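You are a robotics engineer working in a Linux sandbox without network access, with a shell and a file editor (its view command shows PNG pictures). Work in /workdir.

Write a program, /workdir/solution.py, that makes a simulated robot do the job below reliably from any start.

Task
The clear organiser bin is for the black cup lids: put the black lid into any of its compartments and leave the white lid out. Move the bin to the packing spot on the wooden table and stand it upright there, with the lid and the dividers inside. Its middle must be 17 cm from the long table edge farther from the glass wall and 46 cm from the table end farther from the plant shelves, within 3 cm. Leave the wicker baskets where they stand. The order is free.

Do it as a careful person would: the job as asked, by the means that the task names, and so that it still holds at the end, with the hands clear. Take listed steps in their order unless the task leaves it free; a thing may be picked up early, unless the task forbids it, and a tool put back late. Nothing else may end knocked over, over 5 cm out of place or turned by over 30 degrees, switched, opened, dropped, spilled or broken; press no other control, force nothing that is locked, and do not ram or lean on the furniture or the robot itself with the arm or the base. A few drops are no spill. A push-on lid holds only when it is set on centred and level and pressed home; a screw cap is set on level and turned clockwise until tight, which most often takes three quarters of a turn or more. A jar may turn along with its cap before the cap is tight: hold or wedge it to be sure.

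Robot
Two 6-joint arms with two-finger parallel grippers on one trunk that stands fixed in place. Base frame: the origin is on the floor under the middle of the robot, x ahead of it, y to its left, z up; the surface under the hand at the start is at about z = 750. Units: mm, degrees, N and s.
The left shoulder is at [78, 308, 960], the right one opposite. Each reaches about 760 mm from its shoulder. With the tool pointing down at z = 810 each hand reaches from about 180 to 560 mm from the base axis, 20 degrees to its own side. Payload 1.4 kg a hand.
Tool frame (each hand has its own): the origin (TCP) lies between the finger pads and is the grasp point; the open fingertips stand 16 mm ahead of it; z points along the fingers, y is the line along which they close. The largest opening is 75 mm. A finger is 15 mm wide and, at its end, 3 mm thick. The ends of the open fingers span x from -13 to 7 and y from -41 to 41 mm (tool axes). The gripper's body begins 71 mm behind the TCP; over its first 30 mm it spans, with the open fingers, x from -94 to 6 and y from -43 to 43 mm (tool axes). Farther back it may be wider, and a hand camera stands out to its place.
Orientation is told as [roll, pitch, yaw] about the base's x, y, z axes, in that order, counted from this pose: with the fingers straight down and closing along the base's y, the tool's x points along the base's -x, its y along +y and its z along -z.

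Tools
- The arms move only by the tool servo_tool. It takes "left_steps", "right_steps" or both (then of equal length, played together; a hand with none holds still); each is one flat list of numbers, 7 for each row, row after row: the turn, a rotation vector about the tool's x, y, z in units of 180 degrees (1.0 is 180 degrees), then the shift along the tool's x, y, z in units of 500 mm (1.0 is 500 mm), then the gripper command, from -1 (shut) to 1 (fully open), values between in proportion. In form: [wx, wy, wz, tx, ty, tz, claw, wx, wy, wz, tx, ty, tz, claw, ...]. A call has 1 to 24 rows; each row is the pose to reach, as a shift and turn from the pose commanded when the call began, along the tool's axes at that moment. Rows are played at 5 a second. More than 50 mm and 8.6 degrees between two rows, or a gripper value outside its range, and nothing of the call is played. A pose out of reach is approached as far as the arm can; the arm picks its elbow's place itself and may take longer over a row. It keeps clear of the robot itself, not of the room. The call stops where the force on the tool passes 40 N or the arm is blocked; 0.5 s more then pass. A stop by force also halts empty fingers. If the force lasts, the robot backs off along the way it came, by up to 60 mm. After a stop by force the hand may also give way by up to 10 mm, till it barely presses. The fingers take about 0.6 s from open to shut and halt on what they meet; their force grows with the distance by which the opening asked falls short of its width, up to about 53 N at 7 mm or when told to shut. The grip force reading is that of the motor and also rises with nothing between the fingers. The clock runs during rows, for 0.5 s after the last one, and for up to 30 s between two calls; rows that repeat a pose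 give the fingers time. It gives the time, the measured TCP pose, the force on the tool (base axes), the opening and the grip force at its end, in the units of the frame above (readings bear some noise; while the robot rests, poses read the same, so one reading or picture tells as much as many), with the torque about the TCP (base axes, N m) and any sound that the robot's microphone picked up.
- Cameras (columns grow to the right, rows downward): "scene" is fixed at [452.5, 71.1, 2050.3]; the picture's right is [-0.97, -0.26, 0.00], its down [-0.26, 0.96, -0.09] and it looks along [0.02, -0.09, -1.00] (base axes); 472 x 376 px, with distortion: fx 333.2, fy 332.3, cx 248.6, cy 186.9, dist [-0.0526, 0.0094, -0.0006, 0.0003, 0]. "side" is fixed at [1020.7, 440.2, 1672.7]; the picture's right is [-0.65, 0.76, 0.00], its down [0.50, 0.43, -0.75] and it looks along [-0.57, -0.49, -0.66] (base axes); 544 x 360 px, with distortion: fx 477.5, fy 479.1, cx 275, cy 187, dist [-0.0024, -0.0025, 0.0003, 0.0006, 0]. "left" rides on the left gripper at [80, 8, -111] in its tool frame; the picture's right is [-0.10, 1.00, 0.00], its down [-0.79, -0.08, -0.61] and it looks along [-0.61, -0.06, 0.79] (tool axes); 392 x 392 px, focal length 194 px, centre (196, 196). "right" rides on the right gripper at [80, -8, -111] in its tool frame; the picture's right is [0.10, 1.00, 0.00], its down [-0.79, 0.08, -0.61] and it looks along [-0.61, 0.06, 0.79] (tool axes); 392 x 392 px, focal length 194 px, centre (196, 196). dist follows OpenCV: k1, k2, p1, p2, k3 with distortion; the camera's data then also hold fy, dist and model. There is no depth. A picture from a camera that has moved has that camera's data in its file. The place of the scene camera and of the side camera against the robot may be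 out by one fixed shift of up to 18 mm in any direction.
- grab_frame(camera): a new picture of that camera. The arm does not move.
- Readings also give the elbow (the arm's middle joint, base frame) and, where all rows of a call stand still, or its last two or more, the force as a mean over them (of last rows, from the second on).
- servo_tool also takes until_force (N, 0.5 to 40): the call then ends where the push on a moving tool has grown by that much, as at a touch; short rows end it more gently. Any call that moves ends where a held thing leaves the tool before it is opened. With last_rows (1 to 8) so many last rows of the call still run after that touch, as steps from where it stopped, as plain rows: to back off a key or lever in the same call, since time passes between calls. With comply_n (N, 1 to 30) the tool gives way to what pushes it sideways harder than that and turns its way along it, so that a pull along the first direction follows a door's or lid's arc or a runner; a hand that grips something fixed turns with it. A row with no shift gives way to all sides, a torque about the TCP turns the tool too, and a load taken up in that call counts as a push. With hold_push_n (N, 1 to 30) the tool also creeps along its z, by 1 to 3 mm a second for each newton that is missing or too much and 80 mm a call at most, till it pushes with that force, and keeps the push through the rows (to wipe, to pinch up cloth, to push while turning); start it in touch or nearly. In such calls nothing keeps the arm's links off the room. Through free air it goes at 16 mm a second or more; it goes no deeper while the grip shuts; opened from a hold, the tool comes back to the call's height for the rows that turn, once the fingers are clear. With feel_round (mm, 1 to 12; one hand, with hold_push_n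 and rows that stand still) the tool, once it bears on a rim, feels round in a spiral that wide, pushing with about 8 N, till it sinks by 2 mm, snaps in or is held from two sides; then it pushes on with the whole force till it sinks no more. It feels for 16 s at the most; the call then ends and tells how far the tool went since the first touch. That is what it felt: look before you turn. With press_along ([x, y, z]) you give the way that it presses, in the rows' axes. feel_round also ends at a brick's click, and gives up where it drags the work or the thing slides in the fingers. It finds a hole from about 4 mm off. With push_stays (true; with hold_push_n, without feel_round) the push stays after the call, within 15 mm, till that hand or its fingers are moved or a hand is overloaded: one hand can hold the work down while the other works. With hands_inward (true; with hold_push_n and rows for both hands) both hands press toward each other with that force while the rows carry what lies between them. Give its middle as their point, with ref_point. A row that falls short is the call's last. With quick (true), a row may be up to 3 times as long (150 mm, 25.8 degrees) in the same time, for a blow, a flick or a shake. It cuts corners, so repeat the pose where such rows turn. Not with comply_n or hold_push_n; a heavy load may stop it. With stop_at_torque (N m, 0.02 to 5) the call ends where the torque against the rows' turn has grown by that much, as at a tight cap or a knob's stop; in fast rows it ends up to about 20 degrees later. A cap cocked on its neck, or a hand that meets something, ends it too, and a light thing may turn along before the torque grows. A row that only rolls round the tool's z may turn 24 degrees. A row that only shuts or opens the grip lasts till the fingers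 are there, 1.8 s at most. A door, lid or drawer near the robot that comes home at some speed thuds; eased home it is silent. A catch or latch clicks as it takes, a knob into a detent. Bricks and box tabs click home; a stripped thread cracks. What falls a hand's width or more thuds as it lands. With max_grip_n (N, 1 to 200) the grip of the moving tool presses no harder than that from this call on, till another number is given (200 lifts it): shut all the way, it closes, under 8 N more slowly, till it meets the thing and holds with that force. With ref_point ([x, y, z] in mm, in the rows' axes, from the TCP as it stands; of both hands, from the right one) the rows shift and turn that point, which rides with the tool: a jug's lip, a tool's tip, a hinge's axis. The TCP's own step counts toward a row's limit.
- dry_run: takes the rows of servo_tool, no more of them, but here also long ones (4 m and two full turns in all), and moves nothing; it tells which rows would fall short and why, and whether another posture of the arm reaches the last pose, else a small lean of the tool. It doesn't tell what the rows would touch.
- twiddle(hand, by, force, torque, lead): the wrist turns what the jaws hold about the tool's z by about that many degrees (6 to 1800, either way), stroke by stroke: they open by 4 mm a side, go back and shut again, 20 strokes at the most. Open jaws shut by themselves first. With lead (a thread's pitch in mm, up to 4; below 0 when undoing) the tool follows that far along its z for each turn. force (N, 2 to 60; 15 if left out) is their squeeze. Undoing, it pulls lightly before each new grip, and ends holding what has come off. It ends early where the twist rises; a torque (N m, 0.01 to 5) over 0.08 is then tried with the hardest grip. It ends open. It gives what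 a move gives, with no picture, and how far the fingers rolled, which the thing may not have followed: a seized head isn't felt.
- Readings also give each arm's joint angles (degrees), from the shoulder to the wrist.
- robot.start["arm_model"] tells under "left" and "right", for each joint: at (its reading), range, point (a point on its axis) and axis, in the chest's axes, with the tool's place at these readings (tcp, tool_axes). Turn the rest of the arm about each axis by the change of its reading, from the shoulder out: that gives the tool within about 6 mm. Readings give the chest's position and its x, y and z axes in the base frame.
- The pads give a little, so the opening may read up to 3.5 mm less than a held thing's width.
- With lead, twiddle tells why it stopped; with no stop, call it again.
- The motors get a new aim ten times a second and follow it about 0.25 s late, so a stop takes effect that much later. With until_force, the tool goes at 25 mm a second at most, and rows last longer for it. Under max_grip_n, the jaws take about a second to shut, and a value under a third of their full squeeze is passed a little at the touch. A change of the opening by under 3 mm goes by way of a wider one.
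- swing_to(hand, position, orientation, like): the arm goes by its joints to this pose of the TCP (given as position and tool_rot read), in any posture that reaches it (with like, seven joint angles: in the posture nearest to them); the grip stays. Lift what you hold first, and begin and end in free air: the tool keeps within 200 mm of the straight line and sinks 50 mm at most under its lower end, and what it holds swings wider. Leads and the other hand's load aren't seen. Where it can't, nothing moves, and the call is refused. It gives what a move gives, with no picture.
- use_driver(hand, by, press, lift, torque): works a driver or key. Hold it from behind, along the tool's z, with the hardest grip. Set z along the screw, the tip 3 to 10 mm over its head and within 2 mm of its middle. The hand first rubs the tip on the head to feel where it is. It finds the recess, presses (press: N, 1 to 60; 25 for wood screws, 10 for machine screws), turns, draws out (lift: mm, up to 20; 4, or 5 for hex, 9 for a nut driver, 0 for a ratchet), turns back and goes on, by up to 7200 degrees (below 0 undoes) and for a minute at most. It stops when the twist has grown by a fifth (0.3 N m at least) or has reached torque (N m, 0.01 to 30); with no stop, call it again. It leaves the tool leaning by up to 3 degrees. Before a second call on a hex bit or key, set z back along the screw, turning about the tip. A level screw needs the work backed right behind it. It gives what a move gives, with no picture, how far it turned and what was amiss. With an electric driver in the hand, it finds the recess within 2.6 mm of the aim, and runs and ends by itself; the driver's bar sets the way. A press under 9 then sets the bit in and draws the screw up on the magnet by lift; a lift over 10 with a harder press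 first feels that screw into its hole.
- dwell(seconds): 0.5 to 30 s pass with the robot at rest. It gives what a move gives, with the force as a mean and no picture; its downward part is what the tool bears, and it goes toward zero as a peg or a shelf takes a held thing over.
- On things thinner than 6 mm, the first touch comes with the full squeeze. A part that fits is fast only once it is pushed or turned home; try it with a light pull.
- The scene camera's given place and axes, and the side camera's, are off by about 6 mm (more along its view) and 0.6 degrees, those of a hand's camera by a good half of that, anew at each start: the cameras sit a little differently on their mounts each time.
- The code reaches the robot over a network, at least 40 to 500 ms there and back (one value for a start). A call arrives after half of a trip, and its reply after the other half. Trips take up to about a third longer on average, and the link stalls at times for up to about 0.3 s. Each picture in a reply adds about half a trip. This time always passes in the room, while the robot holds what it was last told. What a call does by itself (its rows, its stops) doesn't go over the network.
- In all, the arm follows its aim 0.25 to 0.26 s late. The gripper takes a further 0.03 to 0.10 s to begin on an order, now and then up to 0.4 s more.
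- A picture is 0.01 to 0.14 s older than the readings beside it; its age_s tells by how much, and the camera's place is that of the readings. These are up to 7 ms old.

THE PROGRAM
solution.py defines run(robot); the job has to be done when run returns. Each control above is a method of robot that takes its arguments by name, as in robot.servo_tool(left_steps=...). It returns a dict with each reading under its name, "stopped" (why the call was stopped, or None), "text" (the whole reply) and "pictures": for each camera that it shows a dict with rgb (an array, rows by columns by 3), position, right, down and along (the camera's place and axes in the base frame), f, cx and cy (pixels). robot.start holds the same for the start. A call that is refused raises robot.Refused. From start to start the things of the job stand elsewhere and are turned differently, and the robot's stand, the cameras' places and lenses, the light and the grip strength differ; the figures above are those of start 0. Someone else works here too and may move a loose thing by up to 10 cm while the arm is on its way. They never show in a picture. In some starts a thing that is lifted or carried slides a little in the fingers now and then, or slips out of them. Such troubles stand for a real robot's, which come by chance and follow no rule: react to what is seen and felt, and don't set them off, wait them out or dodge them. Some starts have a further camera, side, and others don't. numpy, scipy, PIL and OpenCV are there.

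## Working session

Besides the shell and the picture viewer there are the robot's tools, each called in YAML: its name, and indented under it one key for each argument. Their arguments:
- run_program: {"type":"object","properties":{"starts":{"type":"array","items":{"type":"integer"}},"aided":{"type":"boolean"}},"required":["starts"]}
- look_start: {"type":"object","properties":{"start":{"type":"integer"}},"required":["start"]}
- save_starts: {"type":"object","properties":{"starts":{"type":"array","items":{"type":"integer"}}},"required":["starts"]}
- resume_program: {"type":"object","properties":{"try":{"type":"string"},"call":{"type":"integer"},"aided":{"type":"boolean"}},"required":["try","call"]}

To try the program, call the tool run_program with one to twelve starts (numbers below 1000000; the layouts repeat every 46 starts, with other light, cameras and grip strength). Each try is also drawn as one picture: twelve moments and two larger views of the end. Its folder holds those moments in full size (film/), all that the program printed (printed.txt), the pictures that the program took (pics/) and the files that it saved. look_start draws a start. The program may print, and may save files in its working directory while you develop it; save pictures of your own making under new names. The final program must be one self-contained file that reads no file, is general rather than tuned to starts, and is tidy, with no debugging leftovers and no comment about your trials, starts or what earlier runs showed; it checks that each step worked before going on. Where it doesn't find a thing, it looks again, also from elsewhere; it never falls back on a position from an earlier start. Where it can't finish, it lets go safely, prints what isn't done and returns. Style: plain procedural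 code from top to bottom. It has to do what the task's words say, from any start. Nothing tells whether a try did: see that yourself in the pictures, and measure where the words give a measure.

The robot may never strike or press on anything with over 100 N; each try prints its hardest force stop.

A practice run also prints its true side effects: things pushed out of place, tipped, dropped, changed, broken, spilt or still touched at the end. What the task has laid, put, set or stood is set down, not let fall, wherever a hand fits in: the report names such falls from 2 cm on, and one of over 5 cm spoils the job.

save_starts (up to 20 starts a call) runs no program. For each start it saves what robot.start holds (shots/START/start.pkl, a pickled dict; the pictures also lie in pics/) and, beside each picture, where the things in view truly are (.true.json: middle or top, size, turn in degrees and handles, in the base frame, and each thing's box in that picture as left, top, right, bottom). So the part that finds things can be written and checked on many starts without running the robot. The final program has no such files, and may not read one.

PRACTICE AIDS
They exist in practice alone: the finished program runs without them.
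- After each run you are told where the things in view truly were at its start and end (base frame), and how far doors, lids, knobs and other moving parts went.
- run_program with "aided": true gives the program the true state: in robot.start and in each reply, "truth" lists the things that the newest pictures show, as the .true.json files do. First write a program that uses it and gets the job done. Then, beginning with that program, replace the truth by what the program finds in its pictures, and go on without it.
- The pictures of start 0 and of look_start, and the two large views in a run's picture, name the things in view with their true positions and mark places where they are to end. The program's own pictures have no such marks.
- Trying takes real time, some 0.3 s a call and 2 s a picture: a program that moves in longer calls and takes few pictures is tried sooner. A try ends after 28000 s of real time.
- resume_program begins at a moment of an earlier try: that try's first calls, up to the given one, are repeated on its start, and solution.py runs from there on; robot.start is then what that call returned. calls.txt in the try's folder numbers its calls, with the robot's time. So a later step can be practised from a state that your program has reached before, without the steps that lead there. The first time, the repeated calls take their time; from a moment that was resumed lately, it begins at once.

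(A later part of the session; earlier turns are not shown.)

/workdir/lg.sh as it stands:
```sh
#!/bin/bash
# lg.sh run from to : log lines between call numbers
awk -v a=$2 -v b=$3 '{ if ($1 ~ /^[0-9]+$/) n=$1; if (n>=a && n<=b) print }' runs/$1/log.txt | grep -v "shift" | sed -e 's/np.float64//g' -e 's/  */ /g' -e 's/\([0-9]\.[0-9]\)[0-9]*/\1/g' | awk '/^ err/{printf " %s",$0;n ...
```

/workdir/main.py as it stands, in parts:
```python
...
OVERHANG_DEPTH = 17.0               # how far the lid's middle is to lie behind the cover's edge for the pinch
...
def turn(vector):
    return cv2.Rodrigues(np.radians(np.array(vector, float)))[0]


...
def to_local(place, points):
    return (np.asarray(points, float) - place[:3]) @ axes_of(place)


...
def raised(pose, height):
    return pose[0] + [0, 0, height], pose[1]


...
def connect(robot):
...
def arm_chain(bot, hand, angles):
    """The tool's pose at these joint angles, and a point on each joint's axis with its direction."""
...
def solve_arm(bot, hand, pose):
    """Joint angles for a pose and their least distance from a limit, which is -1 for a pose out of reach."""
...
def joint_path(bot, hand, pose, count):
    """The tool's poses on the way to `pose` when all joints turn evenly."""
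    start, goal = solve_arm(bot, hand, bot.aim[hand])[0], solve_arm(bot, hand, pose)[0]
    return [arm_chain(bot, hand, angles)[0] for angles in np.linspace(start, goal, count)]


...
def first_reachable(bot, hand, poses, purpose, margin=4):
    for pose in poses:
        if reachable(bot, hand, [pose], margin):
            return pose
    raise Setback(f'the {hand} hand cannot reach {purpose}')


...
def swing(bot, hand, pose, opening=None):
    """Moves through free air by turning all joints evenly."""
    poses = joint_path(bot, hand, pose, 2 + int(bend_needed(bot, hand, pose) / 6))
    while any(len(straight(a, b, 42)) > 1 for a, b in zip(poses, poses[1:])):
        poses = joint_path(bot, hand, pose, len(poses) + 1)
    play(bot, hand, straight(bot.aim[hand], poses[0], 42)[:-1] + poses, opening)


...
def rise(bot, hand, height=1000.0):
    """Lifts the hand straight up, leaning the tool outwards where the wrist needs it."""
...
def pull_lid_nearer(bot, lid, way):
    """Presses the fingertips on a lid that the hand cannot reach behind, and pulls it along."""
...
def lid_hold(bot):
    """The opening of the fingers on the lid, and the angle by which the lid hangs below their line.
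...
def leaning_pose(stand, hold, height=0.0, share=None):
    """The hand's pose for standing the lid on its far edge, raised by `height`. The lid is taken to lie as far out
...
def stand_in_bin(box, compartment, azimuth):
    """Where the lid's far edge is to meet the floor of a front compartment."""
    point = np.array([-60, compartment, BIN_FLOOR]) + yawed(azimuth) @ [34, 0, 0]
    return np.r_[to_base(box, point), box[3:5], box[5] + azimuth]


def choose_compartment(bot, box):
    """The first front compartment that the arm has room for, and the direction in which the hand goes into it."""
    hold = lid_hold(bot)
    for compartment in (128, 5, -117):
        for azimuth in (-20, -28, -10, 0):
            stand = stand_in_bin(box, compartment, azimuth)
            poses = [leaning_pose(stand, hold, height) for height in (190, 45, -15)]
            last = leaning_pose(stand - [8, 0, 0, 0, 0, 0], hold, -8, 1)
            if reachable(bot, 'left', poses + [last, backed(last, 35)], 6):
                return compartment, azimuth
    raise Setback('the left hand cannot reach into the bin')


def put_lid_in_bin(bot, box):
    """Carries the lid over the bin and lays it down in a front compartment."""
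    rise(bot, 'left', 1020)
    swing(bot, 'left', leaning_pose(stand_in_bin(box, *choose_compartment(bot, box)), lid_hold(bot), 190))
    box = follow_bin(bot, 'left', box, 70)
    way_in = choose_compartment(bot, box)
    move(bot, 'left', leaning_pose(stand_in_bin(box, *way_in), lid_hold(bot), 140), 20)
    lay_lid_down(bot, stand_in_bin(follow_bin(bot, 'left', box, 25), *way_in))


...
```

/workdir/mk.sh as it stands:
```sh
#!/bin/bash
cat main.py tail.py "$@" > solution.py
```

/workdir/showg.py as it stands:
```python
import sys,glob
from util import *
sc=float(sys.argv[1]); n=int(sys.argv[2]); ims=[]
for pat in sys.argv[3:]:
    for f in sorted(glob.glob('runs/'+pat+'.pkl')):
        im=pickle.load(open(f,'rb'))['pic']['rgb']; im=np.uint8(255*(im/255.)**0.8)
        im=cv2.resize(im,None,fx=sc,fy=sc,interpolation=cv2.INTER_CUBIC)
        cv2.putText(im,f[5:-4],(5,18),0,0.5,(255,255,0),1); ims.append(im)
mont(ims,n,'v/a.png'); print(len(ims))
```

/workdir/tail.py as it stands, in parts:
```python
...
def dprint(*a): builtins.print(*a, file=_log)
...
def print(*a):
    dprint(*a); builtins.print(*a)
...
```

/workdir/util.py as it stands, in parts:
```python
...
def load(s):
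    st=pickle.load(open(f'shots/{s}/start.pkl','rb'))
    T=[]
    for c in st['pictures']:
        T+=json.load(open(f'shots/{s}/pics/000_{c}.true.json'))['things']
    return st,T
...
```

View /workdir/runs/041_start213/film.png

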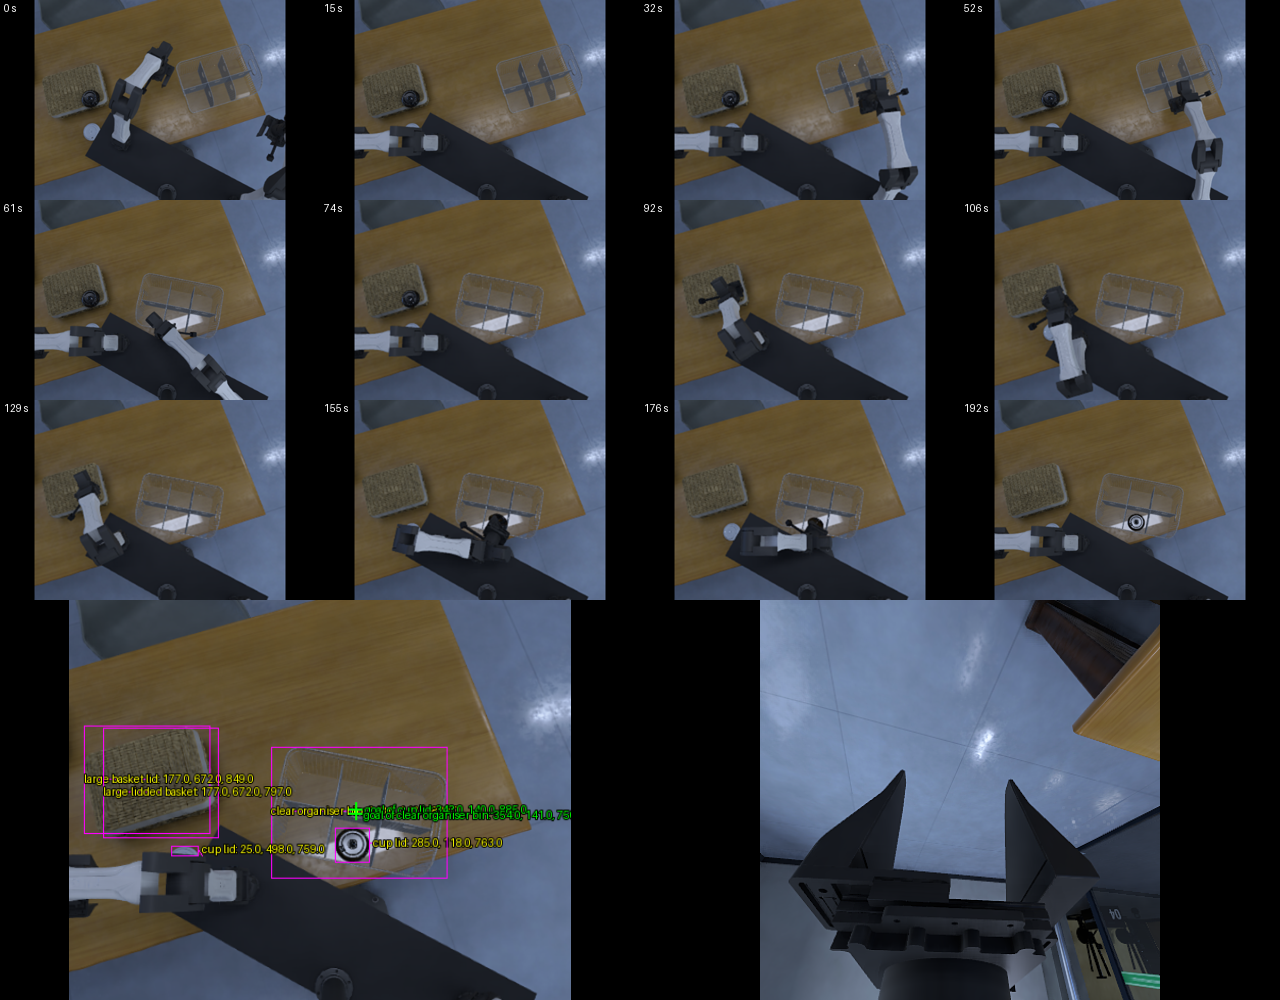

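```bash
cd /workdir && ./lg.sh 041_start236 18 88 | grep -v "fit_lid\|find_lid\|cover_edge" ; python showg.py 1.1 4 '041_start236/g08*' '041_start236/g07[6-9]*'
```

```text
 18 49s set_fingers right 4 p [426.0, -18.0, 819.4] F [-1.6, -1.2, 2.6] open 2.9 54.6 q [ 43 44 81 50 90 -92] 
 19 fit_bin [500.8 82.4 750.3 -0. 0. 45.2]
 21 52s slide_bin right 8 p [346.4, 40.8, 820.8] F [4.0, 1.3, 1.7] open 2.9 55.6 q [ 56 43 83 49 92 -77] 
 TRUE clear organiser bin [434.0, 128.0, 838.0] yaw -47.0 tilt 0 [750.0, 926.0]
 22 fit_bin [425.4 136.6 750.1 -0. 0. 43. ]
 24 54s slide_bin right 1 p [334.7, 49.9, 820.9] F [2.1, -2.4, -0.5] open 2.9 55.3 q [ 58 43 82 50 92 -75] 
 TRUE clear organiser bin [422.0, 137.0, 838.0] yaw -47.0 tilt 0 [750.0, 926.0]
 25 fit_bin [413.9 145.4 749.9 -0. -0. 43. ]
 26 56s let_go_of_bin right 1 p [335.3, 49.3, 820.9] F [1.5, 1.7, 0.3] open 2.9 55.2 q [ 58 43 82 50 92 -75] 
 27 58s set_fingers right 4 p [335.4, 49.3, 820.8] F [0.2, 1.8, 0.7] open 39.6 0.2 q [ 58 43 82 50 92 -75] 
 28 59s move right 4 p [330.0, 44.6, 876.5] F [-1.3, -2.7, -1.7] open 39.6 0.0 q [ 58 38 78 60 92 -75]   err [-1.3 -1.6 -4.1] [-0.4 0.3 0.1]
 30 61s move right 5 p [328.9, 43.3, 996.6] F [-0.7, -1.6, -2.9] open 39.6 0.2 q [ 58 27 69 71 93 -75]   err [-1.1 -1.3 -3.4] [-0.2 0.4 0.1]
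 31 67s swing right 23 p [321.4, -450.0, 1017.7] F [4.2, -1.7, 3.4] open 74.6 0.2 q [-30 3 92 70 90 0]   err [ 0.9 -1. -2.3] [-0.3 0.5 0.4]
 32 swing_to right [ 0.8 -1.1 -2.3]
 33 fit_bin [413.7 145.3 750.2 -0. 0. 42.9]
 35 78s swing left 23 p [179.3, 507.3, 991.9] F [0.1, 2.0, 2.2] open 75.1 0.0 q [-52 -36 134 53 87 -95]   err [-1.1 0.6 0.3] [-0.3 -0. 0.5]
 38 82s swing left 6 p [259.2, 592.4, 936.0] F [-0.1, -0.7, 1.6] open 0.0 40.9 q [-50 -10 135 19 88 -90]   err [ 0.2 -3.3 -1.6] [-0.1 0. -0.4]
 TRUE black [221.0, 625.0, 863.0] yaw -45.0 tilt 0 [853.0, 872.0]
Setback: the lid is not where it was
 41 85s move left 3 p [259.8, 591.7, 997.3] F [0.6, -2.8, -3.7] open 0.0 41.1 q [-49 -14 123 35 88 -91]   err [ 0.6 -0.7 -2.7] [-0.1 0.1 -0.1]
 42 90s swing left 23 p [-90.2, 559.4, 1019.1] F [0.6, 1.0, 0.2] open 74.7 0.1 q [-120 2 93 70 90 0]   err [ 0.7 0.2 -0.9] [ 0.3 0.1 -0.5]
 43 swing_to left [ 1. -0.3 -0.8]
 44 fit_bin [413.7 145.3 750.3 -0. 0. 42.9]
 46 102s swing left 23 p [153.1, 572.5, 991.3] F [-0.9, 0.7, 0.6] open 74.7 0.0 q [ -70 -25 128 49 78 -111]   err [-1.5 0.9 -0.3] [-0.2 0.1 0.7]
 49 106s swing left 6 p [226.4, 667.1, 940.2] F [-2.4, -5.2, -1.8] open 0.1 41.7 q [ -63 -1 125 20 81 -104]   err [-1.9 -2.3 -0.7] [-0.4 0.2 -0.2]
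 51 108s move left 6 p [246.2, 682.1, 907.2] F [-0.9, 0.1, 1.8] open 0.1 41.7 q [ -62 7 126 10 82 -102]   err [0.2 0. 1. ] [-0.2 0.1 -0.2]
 53 110s move left 3 p [243.4, 681.3, 889.3] F [0.4, 0.2, 2.6] open 0.1 41.6 q [ -62 9 129 5 82 -102]   err [-0.6 0.9 0.8] [ 0.1 -0.1 -0. ]
 55 112s move left 5 p [226.1, 664.5, 888.2] F [2.6, 2.5, -0.3] open 0.1 41.9 q [ -63 4 135 4 81 -103]   err [1.7 2.5 1.2] [ 0.4 -0.4 0.2]
 TRUE black [208.0, 612.0, 863.0] yaw -45.0 tilt 0 [853.0, 872.0]
 57 115s move left 5 p [208.4, 648.8, 891.0] F [3.4, 4.4, 0.7] open 0.1 41.8 q [ -65 -1 140 4 80 -104]   err [1.6 3.8 3.7] [ 1. -0.3 0.1]
 TRUE black [192.0, 598.0, 863.0] yaw -44.0 tilt 0 [853.0, 872.0]
 59 116s move left 2 p [210.3, 650.4, 888.5] F [-0.5, -3.7, 0.3] open 0.1 41.7 q [ -65 0 139 4 80 -104]   err [ 0.9 -0.5 -0.2] [ 0.3 -0. 0.1]
 60 118s move left 5 p [205.7, 646.6, 931.5] F [0.9, -0.6, -2.6] open 0.1 41.2 q [ -65 -6 133 17 80 -104]   err [-0.5 -0.2 -2. ] [-0.5 0.2 0.3]
 62 120s swing left 6 p [148.1, 539.0, 995.5] F [-1.7, 1.4, -2.1] open 74.9 0.0 q [-57 -33 133 48 95 -81]   err [ 1.2 0.7 -3.2] [-0.1 -0.1 -0.5]
 64 choose_grip namespace(azimuth=0, pitch=35, inset=(25.0))
 65 124s swing left 6 p [154.4, 579.0, 968.0] F [3.3, -0.5, 1.6] open 74.9 0.0 q [ -78 -41 157 12 64 -108]   err [ 0.4 -0.3 0.1] [-0.3 -0.1 -0.1]
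 67 126s move left 3 p [145.3, 577.9, 915.1] F [2.1, -1.5, 3.6] open 74.9 0.0 q [ -82 -34 168 -6 61 -109]   err [ 0. 0.5 -0.6] [-0.4 0. 0.1]
 69 129s move left 7 p [158.8, 593.5, 897.5] F [-3.1, -3.2, 0.1] open 74.9 0.0 q [ -78 -22 168 -20 65 -108]   err [-0.9 -1.7 -3.7] [-0.7 0. -0.2]
 71 131s move left 6 p [167.3, 601.5, 891.3] F [-1.5, -2.6, 1.0] open 74.9 0.0 q [ -75 -16 168 -27 67 -106]   err [-1.7 -1.2 -2.4] [-0.4 0.2 0.2]
 72 134s pinch_lid left 10 p [172.4, 604.7, 929.7] F [-0.5, -0.4, -2.7] open 28.1 0.1 q [ -74 -25 162 -12 68 -105] 
 73 136s set_fingers left 4 p [173.6, 607.4, 934.2] F [-1.9, -0.9, 0.4] open 17.8 28.2 q [ -74 -26 162 -12 68 -105] 
 75 139s deepen_grip left 10 p [193.5, 628.5, 949.0] F [-3.4, -3.6, -1.6] open 17.5 26.1 q [ -66 -11 132 27 81 -106] 
 76 141s set_fingers left 4 p [193.1, 627.8, 948.3] F [-1.6, -2.2, -0.8] open 24.2 0.1 q [ -66 -11 131 27 81 -106] 
 77 143s move left 4 p [196.4, 631.4, 939.8] F [-1.4, 0.0, 1.9] open 24.2 0.0 q [ -65 -9 132 25 81 -106]   err [-0.1 -0.6 0.2] [ 0.1 0.1 -0.2]
 78 144s set_fingers left 4 p [197.1, 632.3, 940.9] F [-1.1, 0.2, 1.8] open 16.5 26.6 q [ -65 -9 132 25 81 -105] 
 79 147s deepen_grip left 10 p [182.7, 618.5, 931.0] F [1.4, -0.9, 4.2] open 16.3 26.0 q [ -72 -20 162 -20 70 -104] 
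 80 149s move left 4 p [182.4, 617.5, 959.2] F [1.7, 0.0, -3.6] open 16.3 25.6 q [ -72 -26 157 -8 70 -104]   err [-0.3 -1. -1.8] [-0.4 -0. -0.1]
 82 150s move left 3 p [183.7, 616.5, 1018.4] F [0.0, -1.3, -4.6] open 16.3 25.9 q [ -71 -32 146 9 70 -104]   err [ 1.3 -1. -1.6] [-0.1 0.1 0. ]
 83 choose_compartment (128, -20)
 84 156s swing left 24 p [256.2, 189.5, 1002.8] F [0.2, 0.6, -0.2] open 15.0 27.3 q [ 66 -10 124 65 144 -2]   err [-2.5 1.3 -2.2] [-0.3 0.4 0.1]
 TRUE black [283.0, 210.0, 988.0] yaw -62.0 tilt 45 [943.0, 1033.0]
 TRUE clear organiser bin [439.0, 101.0, 838.0] yaw -46.0 tilt 0 [750.0, 926.0]
 85 fit_bin None
Setback: the bin is not where it was
 86 169s swing left 24 p [202.4, 635.8, 1027.4] F [2.3, 2.9, 3.1] open 15.0 26.1 q [ -68 -24 135 16 72 -102]   err [-0.4 -0.5 -1. ] [-0.6 0.2 0.2]
 TRUE black [221.0, 632.0, 982.0] yaw -37.0 tilt 53 [939.0, 1026.0]
 87 fit_bin [430.7 110.2 749.9 0. -0. 44.3]
 87 clear_of_robot [415.7 147.3 750. 0. 0. 45.3]
 87 clear_of_robot [415.7 147.3 750. 0. 0. 45.3]

2
```

View /workdir/runs/041_start236/film.png

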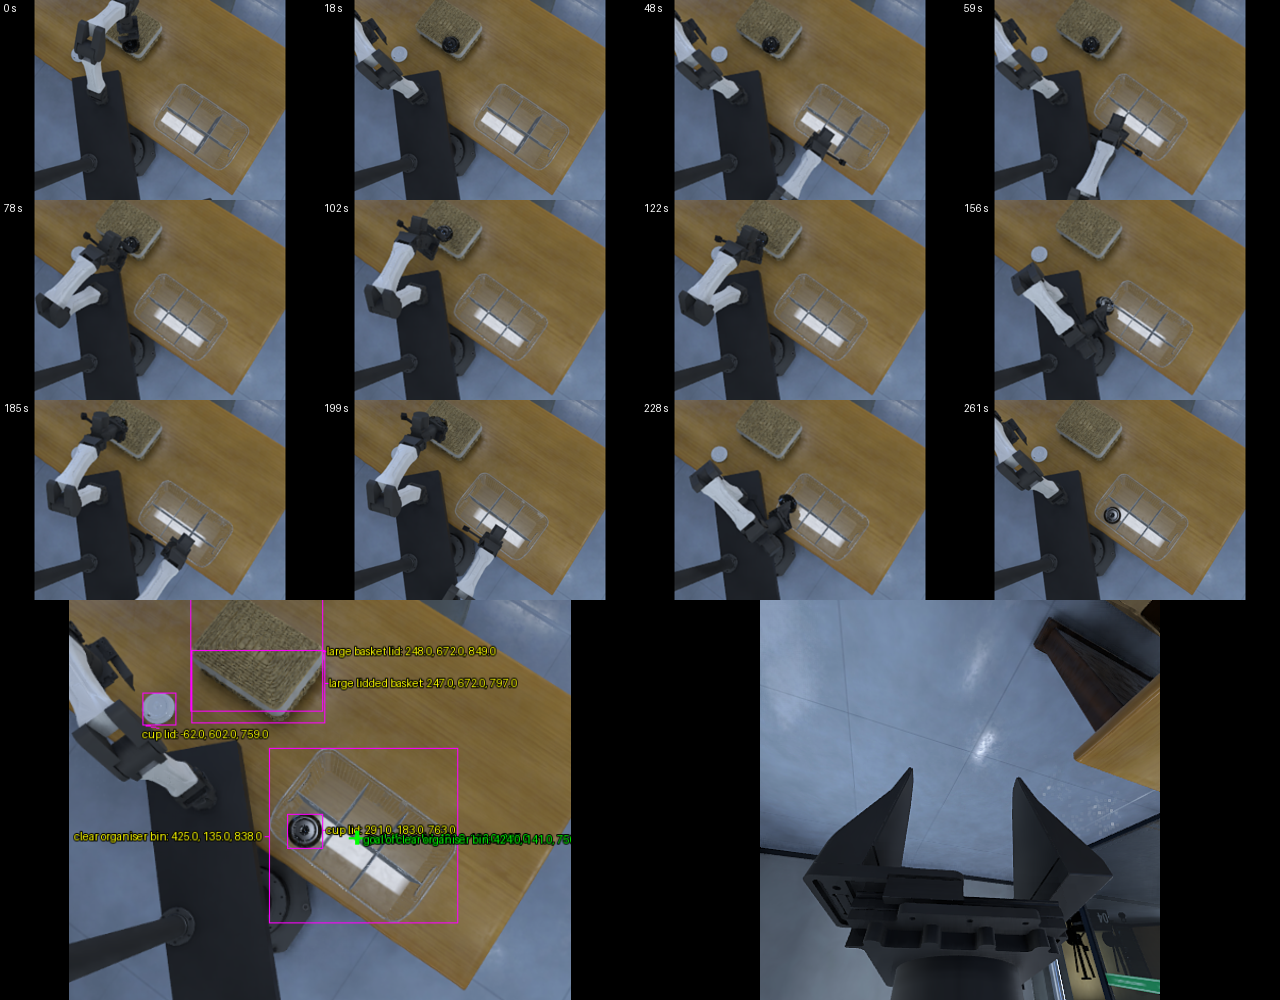

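```bash
cd /workdir && cat > t85.py <<'E'
import pickle, numpy as np, main as M, re, sys, glob
from types import SimpleNamespace
np.set_printoptions(linewidth=200, suppress=True, precision=0)
st = pickle.load(open('shots/6/start.pkl', 'rb'))
bot = M.connect(SimpleNamespace(start=st))
def lowest(q0, q1, box, sag, show=False):
    worst = (999, None)
    for k, q in enumerate(np.linspace(q0, q1, 25)):
        p, A = M.arm_chain(bot, 'left', q)[0]
        a = np.linspace(0, 2*np.pi, 24)
        lid = np.c_[46.7*np.cos(a), 0*a, 46.7 + 46.7*np.sin(a)] @ M.turn([sag, 0, 0]).T - [0, 7, 28]
        body = np.array([(x, y, z) for x in (6, -45, -94) for y in (-43, 43) for z in (-71, -101)] + [(95, 8, -111), (80, -10, -111), (80, 28, -111)])
        for name, pts in (('lid', lid), ('body', body)):
            w = M.to_local(box, p + pts @ A.T)
            near = (np.abs(w[:, 0]) < 140) & (np.abs(w[:, 1]) < 212)
            if near.any() and w[near, 2].min() - 176 < worst[0]: worst = (w[near, 2].min() - 176, name, k)
        if show: print(k, p, 'pitch', np.degrees(np.arcsin(-A[2, 2])).round(), 'lid low', (p + lid @ A.T)[:, 2].min().round(), 'local', M.to_local(box, p))
    return worst
for d in sorted(glob.glob('runs/04[01]_*') + glob.glob('runs/031_*')):
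    L = open(d + '/log.txt').read().split('\n'); prev = None; box = None
    for i, l in enumerate(L):
        m = re.search(r'TRUE clear organiser bin \[(.*?), (.*?), .*yaw (\S+)', l)
        if m: box = np.array([float(m[1]), float(m[2]), 750, 0, 0, float(m[3]) + 90])
        m = re.search(r'(\w+) left \d+ p .* open (\S+) .* q \[(.*?)\]', l)
        if m:
            q = np.array(m[3].split(), float)
            if m[1] == 'swing' and 'choose_compartment' in L[i-1]:
                print(d[5:], l[:4], lowest(prev, q, box, np.clip(5*(17-float(m[2])), 0, 60), 'start236' in d and l[:3] == ' 84'))
            prev = q
E
python t85.py
```

```text
031_start1  76  (np.float64(32.44425585113777), 'lid', 24)
031_start10  95  (np.float64(20.594966991744172), 'lid', 16)
031_start14  96  (np.float64(21.57910373223342), 'lid', 15)
031_start15  76  (np.float64(17.06361678966016), 'lid', 17)
031_start29  97  (np.float64(28.26212766223216), 'lid', 21)
031_start32  77  (np.float64(27.654523608527143), 'lid', 24)
031_start5  78  (np.float64(30.84835602890189), 'lid', 20)
031_start6  91  (np.float64(11.13817034357021), 'lid', 15)
040_start200  73  (np.float64(31.010352422829556), 'lid', 18)
040_start201  73  (np.float64(29.108695705535524), 'lid', 22)
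040_start202  96  (np.float64(29.50714570667185), 'lid', 17)
040_start203  73  (np.float64(22.40190914022719), 'lid', 15)
040_start204  75  (np.float64(16.92741162662378), 'lid', 14)
040_start205  90  (np.float64(26.519205306777167), 'lid', 16)
040_start206  88  (np.float64(27.020912730884334), 'lid', 21)
040_start207  88  (np.float64(20.16012386235741), 'lid', 21)
040_start208  80  (np.float64(18.648413262122745), 'lid', 14)
040_start209  73  (np.float64(31.936158067376482), 'lid', 23)
040_start210  73  (np.float64(16.559345697090407), 'lid', 19)
040_start211  73  (np.float64(16.879321245909978), 'lid', 23)
041_start212  89  (np.float64(20.496352613078784), 'lid', 16)
041_start213  74  (np.float64(18.95939763853653), 'lid', 24)
041_start214  93  (np.float64(23.01815118297077), 'lid', 21)
041_start215  88  (np.float64(27.859928094180532), 'lid', 18)
041_start216  74  (np.float64(26.948827634839745), 'lid', 24)
041_start217  90  (np.float64(24.733138453435004), 'lid', 17)
041_start218  73  (np.float64(18.383519796061478), 'lid', 20)
041_start219  78  (np.float64(26.176525136509895), 'lid', 17)
041_start220  88  (np.float64(17.6124180457997), 'lid', 15)
041_start221  73  (np.float64(21.72219831481641), 'lid', 17)
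041_start223  75  (np.float64(24.946437572096556), 'lid', 17)
0 [ 186.  616. 1015.] pitch 31.0 lid low 962.0 local [154. 511. 265.]
1 [ 207.  603. 1005.] pitch 34.0 lid low 951.0 local [161. 488. 255.]
2 [226. 589. 997.] pitch 36.0 lid low 940.0 local [165. 464. 247.]
3 [244. 572. 988.] pitch 39.0 lid low 930.0 local [166. 440. 238.]
4 [259. 554. 981.] pitch 42.0 lid low 921.0 local [166. 416. 231.]
5 [273. 536. 975.] pitch 44.0 lid low 913.0 local [163. 393. 225.]
6 [284. 516. 969.] pitch 47.0 lid low 906.0 local [158. 371. 219.]
7 [294. 496. 964.] pitch 49.0 lid low 900.0 local [151. 350. 214.]
8 [301. 475. 960.] pitch 51.0 lid low 896.0 local [142. 329. 210.]
9 [307. 454. 957.] pitch 53.0 lid low 892.0 local [132. 310. 207.]
10 [311. 434. 955.] pitch 55.0 lid low 890.0 local [121. 293. 205.]
11 [314. 413. 954.] pitch 56.0 lid low 888.0 local [109. 276. 204.]
12 [315. 394. 954.] pitch 57.0 lid low 888.0 local [ 96. 261. 204.]
13 [314. 374. 955.] pitch 57.0 lid low 889.0 local [ 83. 247. 205.]
14 [313. 355. 956.] pitch 57.0 lid low 890.0 local [ 69. 234. 206.]
15 [311. 337. 958.] pitch 56.0 lid low 892.0 local [ 55. 222. 208.]
16 [308. 319. 961.] pitch 55.0 lid low 895.0 local [ 41. 211. 211.]
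17 [304. 302. 965.] pitch 54.0 lid low 899.0 local [ 26. 201. 215.]
18 [299. 285. 969.] pitch 52.0 lid low 904.0 local [ 11. 192. 219.]
19 [294. 269. 973.] pitch 50.0 lid low 910.0 local [ -4. 184. 223.]
20 [288. 253. 979.] pitch 47.0 lid low 916.0 local [-19. 176. 229.]
21 [281. 237. 984.] pitch 45.0 lid low 923.0 local [-35. 169. 234.]
22 [274. 221. 991.] pitch 42.0 lid low 931.0 local [-51. 162. 241.]
23 [266. 205. 997.] pitch 39.0 lid low 939.0 local [-67. 156. 247.]
24 [ 258.  189. 1004.] pitch 36.0 lid low 948.0 local [-84. 151. 254.]
041_start236  84  (np.float64(-31.16502666933218), 'lid', 15)
041_start236 112  (np.float64(-13.2887548760541), 'lid', 14)
```

```bash
cd /workdir && cat > t86.py <<'E'
import pickle, numpy as np, main as M, re, sys, glob
from types import SimpleNamespace
np.set_printoptions(linewidth=200, suppress=True, precision=0)
st = pickle.load(open('shots/6/start.pkl', 'rb'))
bot = M.connect(SimpleNamespace(start=st))
print(np.array(st['arm_model']['left']['range'])[M.JOINTS].T)
HAND = np.array([(x, y, z) for x in (6, -45, -94) for y in (-43, 43) for z in (-71, -101)] + [(95, 8, -111), (80, -18, -111), (80, 28, -111), (0, 41, 16), (0, -41, 16)])
rows = []
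for d in sorted(glob.glob('runs/04[01]_*') + glob.glob('runs/03[126]_*')):
    L = open(d + '/log.txt').read().split('\n'); prev = {}; box = None; swings = []
    for i, l in enumerate(L):
        m = re.search(r'TRUE clear organiser bin \[(.*?), (.*?), .*yaw (\S+)', l)
        if m: box = np.array([float(m[1]), float(m[2]), 750, 0, 0, float(m[3]) + 90])
        m = re.search(r'(\w+) (left|right) \d+ p .* open (\S+) .* q \[(.*?)\]', l)
        if m:
            q = np.array(m[4].split(), float); h = m[2]
            if m[1] == 'swing' and h in prev:
                P = [M.arm_chain(bot, h, x)[0] for x in np.linspace(prev[h], q, 25)]
                z = np.array([p[0][2] for p in P]); pts = np.vstack([p + HAND @ A.T for p, A in P])
                w = M.to_local(box, pts); near = (np.abs(w[:, 0]) < 150) & (np.abs(w[:, 1]) < 222)
                rows.append((min(z[0], z[-1]) - z.min(), w[near, 2].min() - 176 if near.any() else 999, d[5:], l[:4], h, z[0], z[-1], pts[:, 2].min(), prev[h], q))
            prev[h] = q
for key in (lambda r: -r[0], lambda r: r[1]):
    for r in sorted(rows, key=key)[:16]: print('dip %.0f bin clearance %.0f %s %s %s z %.0f->%.0f lowest %.0f' % r[:8], r[8], r[9])
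    print()
pickle.dump(rows, open('swings.pkl', 'wb'))
E
python t86.py
```

```text
[[-148.  -88.    2.  -88.    2. -118.]
 [ 173.  118.  175.   88.  178.  118.]]
dip 50 bin clearance -2 041_start236  84  left z 1015->1004 lowest 918 [ -71.  -32.  146.    9.   70. -104.] [ 66. -10. 124.  65. 144.  -2.]
dip 39 bin clearance 14 041_start236  86  left z 1004->1029 lowest 929 [ 66. -10. 124.  65. 144.  -2.] [ -68.  -24.  135.   16.   72. -102.]
dip 38 bin clearance 15 041_start236 112  left z 1029->1013 lowest 939 [ -68.  -24.  135.   16.   72. -102.] [ 61. -13. 124.  61. 143. -10.]
dip 26 bin clearance 999 036_start48  83  left z 1013->1003 lowest 942 [ 22.  10. 127. -30. 113. -80.] [-67.   4.  95.  62.  92.  -7.]
dip 23 bin clearance 999 036_start48 142  left z 999->1003 lowest 939 [ 25.  12. 120. -15. 116. -80.] [-67.   4.  95.  63.  92.  -7.]
dip 17 bin clearance 37 040_start208  80  left z 1023->1022 lowest 962 [ 22.   2. 129. -19. 112. -81.] [ 78.  22.  86.  45. 139. -33.]
dip 16 bin clearance 27 031_start6  91  left z 1019->1011 lowest 953 [-34. -34. 152.  -1. 129. -64.] [ 63.  -9. 121.  62. 143.  -7.]
dip 13 bin clearance 32 040_start204  75  left z 1016->1013 lowest 957 [ 30.   8. 123. -17. 119. -77.] [ 80.  32.  73.  51. 140. -30.]
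dip 12 bin clearance 28 032_start53  80  left z 1017->1008 lowest 954 [ 24.   2. 129. -18. 117. -73.] [ 80.  21.  90.  44. 139. -31.]
dip 11 bin clearance 39 031_start14  96  left z 1018->1019 lowest 964 [ 22.  11. 124. -28. 113. -78.] [ 75.  28.  80.  33. 131. -50.]
dip 10 bin clearance 37 041_start212  89  left z 1017->1015 lowest 961 [ 14.  17. 115. -23. 102. -87.] [ 68.  29.  80.  29. 127. -57.]
dip 10 bin clearance 38 032_start48  75  left z 1018->1019 lowest 964 [ 22.   9. 127. -29. 112. -81.] [ 70.  14. 100.  24. 128. -55.]
dip 10 bin clearance 37 041_start220  88  left z 1017->1017 lowest 963 [ 14.  10. 123. -23. 102. -87.] [ 68.   4. 112.  21. 125. -59.]
dip 8 bin clearance 39 041_start217  90  left z 1021->1017 lowest 965 [ 18.   8. 128. -30. 108. -82.] [ 69.   9. 107.  20. 125. -60.]
dip 8 bin clearance 29 041_start221  73  left z 1018->1006 lowest 955 [ 17.  -4. 140. -29. 108. -81.] [ 74.   0. 118.  22. 129. -53.]
dip 8 bin clearance 34 032_start55  75  left z 1020->1009 lowest 960 [-46. -25. 138.  15. 116. -69.] [ 61. -30. 136.  54. 140. -26.]

dip 50 bin clearance -2 041_start236  84  left z 1015->1004 lowest 918 [ -71.  -32.  146.    9.   70. -104.] [ 66. -10. 124.  65. 144.  -2.]
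dip 39 bin clearance 14 041_start236  86  left z 1004->1029 lowest 929 [ 66. -10. 124.  65. 144.  -2.] [ -68.  -24.  135.   16.   72. -102.]
dip 38 bin clearance 15 041_start236 112  left z 1029->1013 lowest 939 [ -68.  -24.  135.   16.   72. -102.] [ 61. -13. 124.  61. 143. -10.]
dip 5 bin clearance 25 040_start210  73  left z 1009->1000 lowest 951 [ 19.  21. 113. -26. 108. -86.] [ 64.  19.  98.  19. 124. -60.]
dip 1 bin clearance 26 040_start211  73  left z 1021->996 lowest 952 [ 18.  18. 115. -26. 105. -88.] [ 64.  15. 104.  17. 123. -62.]
dip 16 bin clearance 27 031_start6  91  left z 1019->1011 lowest 953 [-34. -34. 152.  -1. 129. -64.] [ 63.  -9. 121.  62. 143.  -7.]
dip 0 bin clearance 27 032_start55  13  right z 1019->979 lowest 953 [-28.   3.  92.  70.  90.   0.] [  30.   39.   54.   73.   86. -103.]
dip 3 bin clearance 28 041_start214  93  left z 1017->999 lowest 954 [ 15.  18. 114. -24. 105. -82.] [ 67.  16. 102.  18. 124. -60.]
dip 0 bin clearance 28 032_start63  13  right z 1014->978 lowest 952 [-74.   3.  93.  71.  90.   0.] [ 18.  -9. 115.  60.  94. -72.]
dip 12 bin clearance 28 032_start53  80  left z 1017->1008 lowest 954 [ 24.   2. 129. -18. 117. -73.] [ 80.  21.  90.  44. 139. -31.]
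dip 3 bin clearance 29 036_start59 105  left z 1015->1000 lowest 955 [  4.  21. 107. -16.  93. -92.] [ 61.   8. 112.  15. 123. -62.]
dip 0 bin clearance 29 036_start55  13  right z 1019->980 lowest 955 [-31.   3.  92.  70.  90.   0.] [  30.   40.   52.   74.   86. -103.]
dip 0 bin clearance 29 032_start57  13  right z 1018->981 lowest 955 [-75.   3.  92.  71.  90.   0.] [ -5.  34.  62.  69.  89. -94.]
dip 8 bin clearance 29 041_start219  78  left z 1018->1006 lowest 955 [ 23.   1. 134. -26. 111. -82.] [ 78.  13. 103.  27. 132. -48.]
dip 8 bin clearance 29 041_start221  73  left z 1018->1006 lowest 955 [ 17.  -4. 140. -29. 108. -81.] [ 74.   0. 118.  22. 129. -53.]
dip 3 bin clearance 29 040_start207  88  left z 1026->1001 lowest 955 [ 16.   7. 126. -26. 107. -79.] [ 69.   6. 113.  20. 127. -56.]
```

```bash
cd /workdir && python - <<'E'
s = open('main.py').read()
def rep(a, b, n=1):
    global s
    assert s.count(a) == n, (s.count(a), a)
    s = s.replace(a, b)
rep('''def put_lid_in_bin(bot, box):
    """Carries the lid over the bin and lays it down in a front compartment."""
    rise(bot, 'left', 1020)
    swing(bot, 'left', leaning_pose(stand_in_bin(box, *choose_compartment(bot, box)), lid_hold(bot), 190))
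''', '''def carry_lid(bot, stand, height):
    """Brings the lid to `height` above a stand by way of a high point, since the hand dips in a long swing."""
    rise(bot, 'left', 1020)
    position, axes = joint_path(bot, 'left', leaning_pose(stand, lid_hold(bot), height), 3)[1]
    tops = [(np.r_[position[:2], z], axes) for z in (1065, 1045, 1025)]
    swing(bot, 'left', first_reachable(bot, 'left', tops, "a way over the bin's rim", 2))
    swing(bot, 'left', leaning_pose(stand, lid_hold(bot), height))


def put_lid_in_bin(bot, box):
    """Carries the lid over the bin and lays it down in a front compartment."""
    carry_lid(bot, stand_in_bin(box, *choose_compartment(bot, box)), 205)
''')
rep('''    rise(bot, 'left', 1020)
    swing(bot, 'left', leaning_pose(stand, lid_hold(bot), 90))
''', '''    carry_lid(bot, stand, 90)
''')
rep("for height in (190, 45, -15)]", "for height in (205, 45, -15)]")
open('main.py', 'w').write(s)
E
cat > t87.py <<'E'
exec(open('t85.py').read().split('for d in sorted')[0])
for d in sorted(glob.glob('runs/04[01]_*') + glob.glob('runs/03[12]_*')):
    L = open(d + '/log.txt').read().split('\n'); prev = None; box = None
    for i, l in enumerate(L):
        m = re.search(r'TRUE clear organiser bin \[(.*?), (.*?), .*yaw (\S+)', l)
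        if m: box = np.array([float(m[1]), float(m[2]), 750, 0, 0, float(m[3]) + 90])
        m = re.search(r'(\w+) left \d+ p .* open (\S+) .* q \[(.*?)\]', l)
        if m:
            q = np.array(m[3].split(), float)
            if m[1] == 'swing' and 'choose_compartment' in L[i-1]:
                sag = np.clip(5*(17-float(m[2])), 0, 60)
                end = M.raised(M.arm_chain(bot, 'left', q)[0], 15); q1, m1 = M.solve_arm(bot, 'left', end)
                p, A = M.arm_chain(bot, 'left', (prev + q1) / 2)[0]
                qv, mv = M.solve_arm(bot, 'left', (np.r_[p[:2], 1065], A))
                print(d[5:], l[:4], 'old %.0f' % lowest(prev, q, box, sag)[0], 'new %.0f' % min(lowest(prev, qv, box, sag)[0], lowest(qv, q1, box, sag)[0]), 'margins %.0f %.0f' % (mv, m1), qv)
                break
            prev = q
E
python t87.py
```

```text
031_start1  76  old 32 new 47 margins 33 27 [ 24. -10. 114.  47. 145. -30.]
031_start10  95  old 21 new 40 margins 50 51 [ 42.  15.  94.  16. 117. -68.]
031_start14  96  old 22 new 44 margins 54 47 [ 49.  17.  91.  15. 122. -64.]
031_start15  76  old 17 new 34 margins 41 50 [ 39.  15.  96.  11. 112. -77.]
031_start29  97  old 28 new 44 margins 48 42 [  3. -28. 127.  37. 126. -58.]
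031_start32  77  old 28 new 43 margins 23 13 [ 28.  -9. 109.  65. 142. -19.]
031_start5  78  old 31 new 47 margins 51 50 [ 47.  26.  79.  21. 121. -67.]
031_start6  91  old 11 new 42 margins 41 23 [ 15. -22. 121.  47. 136. -35.]
032_start48  75  old 21 new 43 margins 50 50 [ 46.   9. 103.  11. 120. -68.]
032_start49  78  old 24 new 40 margins 52 50 [ 48.  24.  82.  20. 122. -66.]
032_start51  78  old 29 new 45 margins 50 50 [ 46.  24.  82.  20. 121. -68.]
032_start53  80  old 16 new 41 margins 50 39 [ 52.   9.  96.  28. 128. -52.]
032_start55  75  old 15 new 39 margins 39 31 [  8. -27. 122.  49. 128. -47.]
032_start57  70  old 22 new 38 margins 53 50 [ 49.  19.  88.  19. 124. -65.]
032_start59  84  old 16 new 31 margins 41 54 [ 35.  11.  99.  13. 110. -77.]
032_start62  73  old 26 new 45 margins 53 47 [ 51.  17.  91.  19. 125. -63.]
032_start63  73  old 19 new 34 margins 47 52 [ 41.  13.  99.   8. 118. -71.]
032_start64  99  old 27 new 45 margins 48 55 [ 43.  24.  82.  16. 118. -70.]
032_start65  75  old 23 new 39 margins 46 52 [ 44.  10. 100.  14. 118. -72.]
040_start200  73  old 31 new 48 margins 54 48 [ 51.  16.  93.  17. 124. -64.]
040_start201  73  old 29 new 44 margins 48 55 [ 42.  18.  92.  11. 118. -70.]
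040_start202  96  old 30 new 49 margins 47 54 [ 42.  22.  85.  16. 116. -71.]
040_start203  73  old 22 new 47 margins 47 51 [ 45.  10.  99.  15. 118. -71.]
040_start204  75  old 17 new 43 margins 48 34 [ 55.  19.  85.  31. 130. -54.]
040_start205  90  old 27 new 45 margins 54 47 [ 52.   9. 100.  18. 124. -63.]
040_start206  88  old 27 new 42 margins 52 50 [ 49.  14.  96.  13. 123. -66.]
040_start207  88  old 20 new 36 margins 51 51 [ 43.   3. 108.  12. 117. -67.]
040_start208  80  old 19 new 49 margins 52 39 [ 50.  10.  96.  26. 126. -57.]
040_start209  73  old 32 new 47 margins 53 49 [ 51.  17.  93.  14. 124. -65.]
040_start210  73  old 17 new 34 margins 45 54 [ 42.  17.  94.  12. 116. -73.]
040_start211  73  old 17 new 32 margins 43 55 [ 41.  13.  98.  10. 114. -75.]
041_start212  89  old 20 new 43 margins 46 51 [ 41.  21.  86.  16. 115. -72.]
041_start213  74  old 19 new 34 margins 43 40 [ 15. -27. 125.  45. 134. -47.]
041_start214  93  old 23 new 39 margins 47 54 [ 41.  14.  97.  12. 115. -71.]
041_start215  88  old 28 new 46 margins 51 50 [ 45.  11.  99.  13. 117. -67.]
041_start216  74  old 27 new 42 margins 22 12 [ 29.  -8. 109.  66. 143. -17.]
041_start217  90  old 25 new 44 margins 47 53 [ 44.   5. 108.   8. 117. -71.]
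041_start218  73  old 18 new 34 margins 45 55 [ 42.  17.  95.   9. 116. -73.]
041_start219  78  old 26 new 46 margins 53 46 [ 51.   4. 107.  16. 122. -65.]
041_start220  88  old 18 new 40 margins 45 53 [ 41.   4. 107.  12. 114. -73.]
041_start221  73  old 22 new 41 margins 51 49 [ 46.  -6. 117.  12. 119. -67.]
041_start223  75  old 25 new 43 margins 47 51 [ 44.  11.  99.  13. 119. -71.]
041_start236  84  old -31 new 35 margins 26 19 [ -2. -20. 109.  62. 107. -53.]
```

```bash
cd /workdir && cat > x9.py <<'E'

PLATE_FRONT = 188.0
_dl = drag_lid
def drag_lid(bot, lid, behind_edge):
    way = behind_edge - OVERHANG_DEPTH
    if way > 45:
        dprint('FORCED PULL', way); return pull_lid_nearer(bot, lid, min(60, way - 10))
    return _dl(bot, lid, behind_edge)
E
./mk.sh x9.py; grep -h "find_cover_edge" runs/04[01]_*/log.txt | sed -e 's/np.float64//g' | awk '{print $3}' | tr -d '(),' | sort -n | tail -12 | tr '\n' ' '; grep -h "TRUE black" runs/04[01]_*/log.txt | awk '{print $3}' | tr -d '[,' | sort -n | tail -8 | tr '\n' ' '
```

```text
60.0 60.0 62.0 72.0 83.0 84.0 85.0 98.0 98.0 111.0 121.0 123.0 635.0 636.0 640.0 649.0 650.0 660.0 699.0 706.0 
```

run_program:
  starts: [213,236,202,214]
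  aided: true

```text
start 213: the program ran to its end; ended at 215 s after 102 calls; force stops 0; side effects: none; picture: runs/042_start213/film.png
truly, at the start (base frame, mm): cup lid middle [177.0, 559.0, 863.0], turned -45.0 degrees; clear organiser bin middle [571.0, 29.0, 838.0], turned -45.0 degrees; wooden table top [368.0, 509.0, 750.0], turned -45.0 degrees; short divider middle [527.0, 70.0, 818.0], turned 45.0 degrees; long divider middle [567.0, 25.0, 818.0], turned -45.0 degrees; short divider middle [612.0, -15.0, 818.0], turned 45.0 degrees; large basket lid middle [177.0, 672.0, 849.0], turned -45.0 degrees; cup lid middle [25.0, 498.0, 759.0], turned -45.0 degrees; large lidded basket middle [177.0, 672.0, 797.0], turned -45.0 degrees
truly, at the end (base frame, mm): cup lid middle [283.0, 132.0, 763.0], turned -134.0 degrees; clear organiser bin middle [349.0, 141.0, 838.0], turned -83.0 degrees; wooden table top [368.0, 509.0, 750.0], turned -45.0 degrees; cup lid middle [25.0, 498.0, 759.0], turned -45.0 degrees; large basket lid middle [177.0, 672.0, 849.0], turned -45.0 degrees; large lidded basket middle [177.0, 672.0, 797.0], turned -45.0 degrees; short divider middle [354.0, 81.0, 818.0], turned 7.0 degrees; long divider middle [345.0, 140.0, 818.0], turned -83.0 degrees; short divider middle [341.0, 200.0, 818.0], turned 7.0 degrees
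Done: the bin stands on its spot with the black lid in it.

start 236: the program ran to its end; ended at 202 s after 112 calls; force stops 0; side effects: none; picture: runs/042_start236/film.png
truly, at the start (base frame, mm): cup lid middle [247.0, 557.0, 863.0], turned -45.0 degrees; clear organiser bin middle [510.0, 74.0, 838.0], turned -45.0 degrees; wooden table top [438.0, 509.0, 750.0], turned -45.0 degrees; large basket lid middle [247.0, 672.0, 849.0], turned -45.0 degrees; large lidded basket middle [247.0, 672.0, 797.0], turned -45.0 degrees; cup lid middle [-62.0, 602.0, 759.0], turned -45.0 degrees; short divider middle [551.0, 30.0, 818.0], turned 45.0 degrees; long divider middle [506.0, 71.0, 818.0], turned -45.0 degrees; short divider middle [466.0, 115.0, 818.0], turned 45.0 degrees
truly, at the end (base frame, mm): cup lid middle [298.0, 176.0, 763.0], turned -101.0 degrees; clear organiser bin middle [422.0, 138.0, 838.0], turned -47.0 degrees; wooden table top [438.0, 509.0, 750.0], turned -45.0 degrees; cup lid middle [-62.0, 602.0, 759.0], turned -45.0 degrees; large basket lid middle [247.0, 672.0, 849.0], turned -45.0 degrees; large lidded basket middle [247.0, 672.0, 797.0], turned -45.0 degrees
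Setback: the lid is not where it was
Done: the bin stands on its spot with the black lid in it.

start 202: the program ran to its end; ended at 190 s after 92 calls; force stops 0; side effects: none; picture: runs/042_start202/film.png
truly, at the start (base frame, mm): cup lid middle [620.0, 170.0, 863.0], turned -90.0 degrees; clear organiser bin middle [575.0, -369.0, 838.0], turned -90.0 degrees; wooden table top [720.0, 0.0, 750.0], turned -90.0 degrees; cup lid middle [470.0, 265.0, 759.0], turned -90.0 degrees; short divider middle [573.0, -309.0, 818.0], turned 0.0 degrees; long divider middle [570.0, -369.0, 818.0], turned -90.0 degrees; short divider middle [573.0, -429.0, 818.0], turned 0.0 degrees; large basket lid middle [700.0, 250.0, 849.0], turned -90.0 degrees; large lidded basket middle [700.0, 250.0, 797.0], turned -90.0 degrees
truly, at the end (base frame, mm): cup lid middle [388.0, -120.0, 763.0], turned -101.0 degrees; clear organiser bin middle [449.0, -250.0, 838.0], turned -92.0 degrees; wooden table top [720.0, 0.0, 750.0], turned -90.0 degrees
Done: the bin stands on its spot with the black lid in it.

start 214: the program ran to its end; ended at 243 s after 112 calls; force stops 0; side effects: none; picture: runs/042_start214/film.png
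truly, at the start (base frame, mm): cup lid middle [620.0, 220.0, 863.0], turned -90.0 degrees; clear organiser bin middle [706.0, -271.0, 838.0], turned -90.0 degrees; wooden table top [720.0, 50.0, 750.0], turned -90.0 degrees; cup lid middle [470.0, 432.0, 759.0], turned -90.0 degrees; large basket lid middle [700.0, 300.0, 849.0], turned -90.0 degrees; long divider middle [701.0, -271.0, 818.0], turned -90.0 degrees; large lidded basket middle [700.0, 300.0, 797.0], turned -90.0 degrees; short divider middle [704.0, -331.0, 818.0], turned 0.0 degrees; short divider middle [704.0, -211.0, 818.0], turned 0.0 degrees
truly, at the end (base frame, mm): cup lid middle [389.0, -78.0, 763.0], turned -112.0 degrees; clear organiser bin middle [448.0, -204.0, 838.0], turned -92.0 degrees; wooden table top [720.0, 50.0, 750.0], turned -90.0 degrees; cup lid middle [470.0, 432.0, 759.0], turned -90.0 degrees; paper cup middle [400.0, 880.0, 805.0], turned -80.0 degrees
Setback: the lid is not where it was
Done: the bin stands on its spot with the black lid in it.
```

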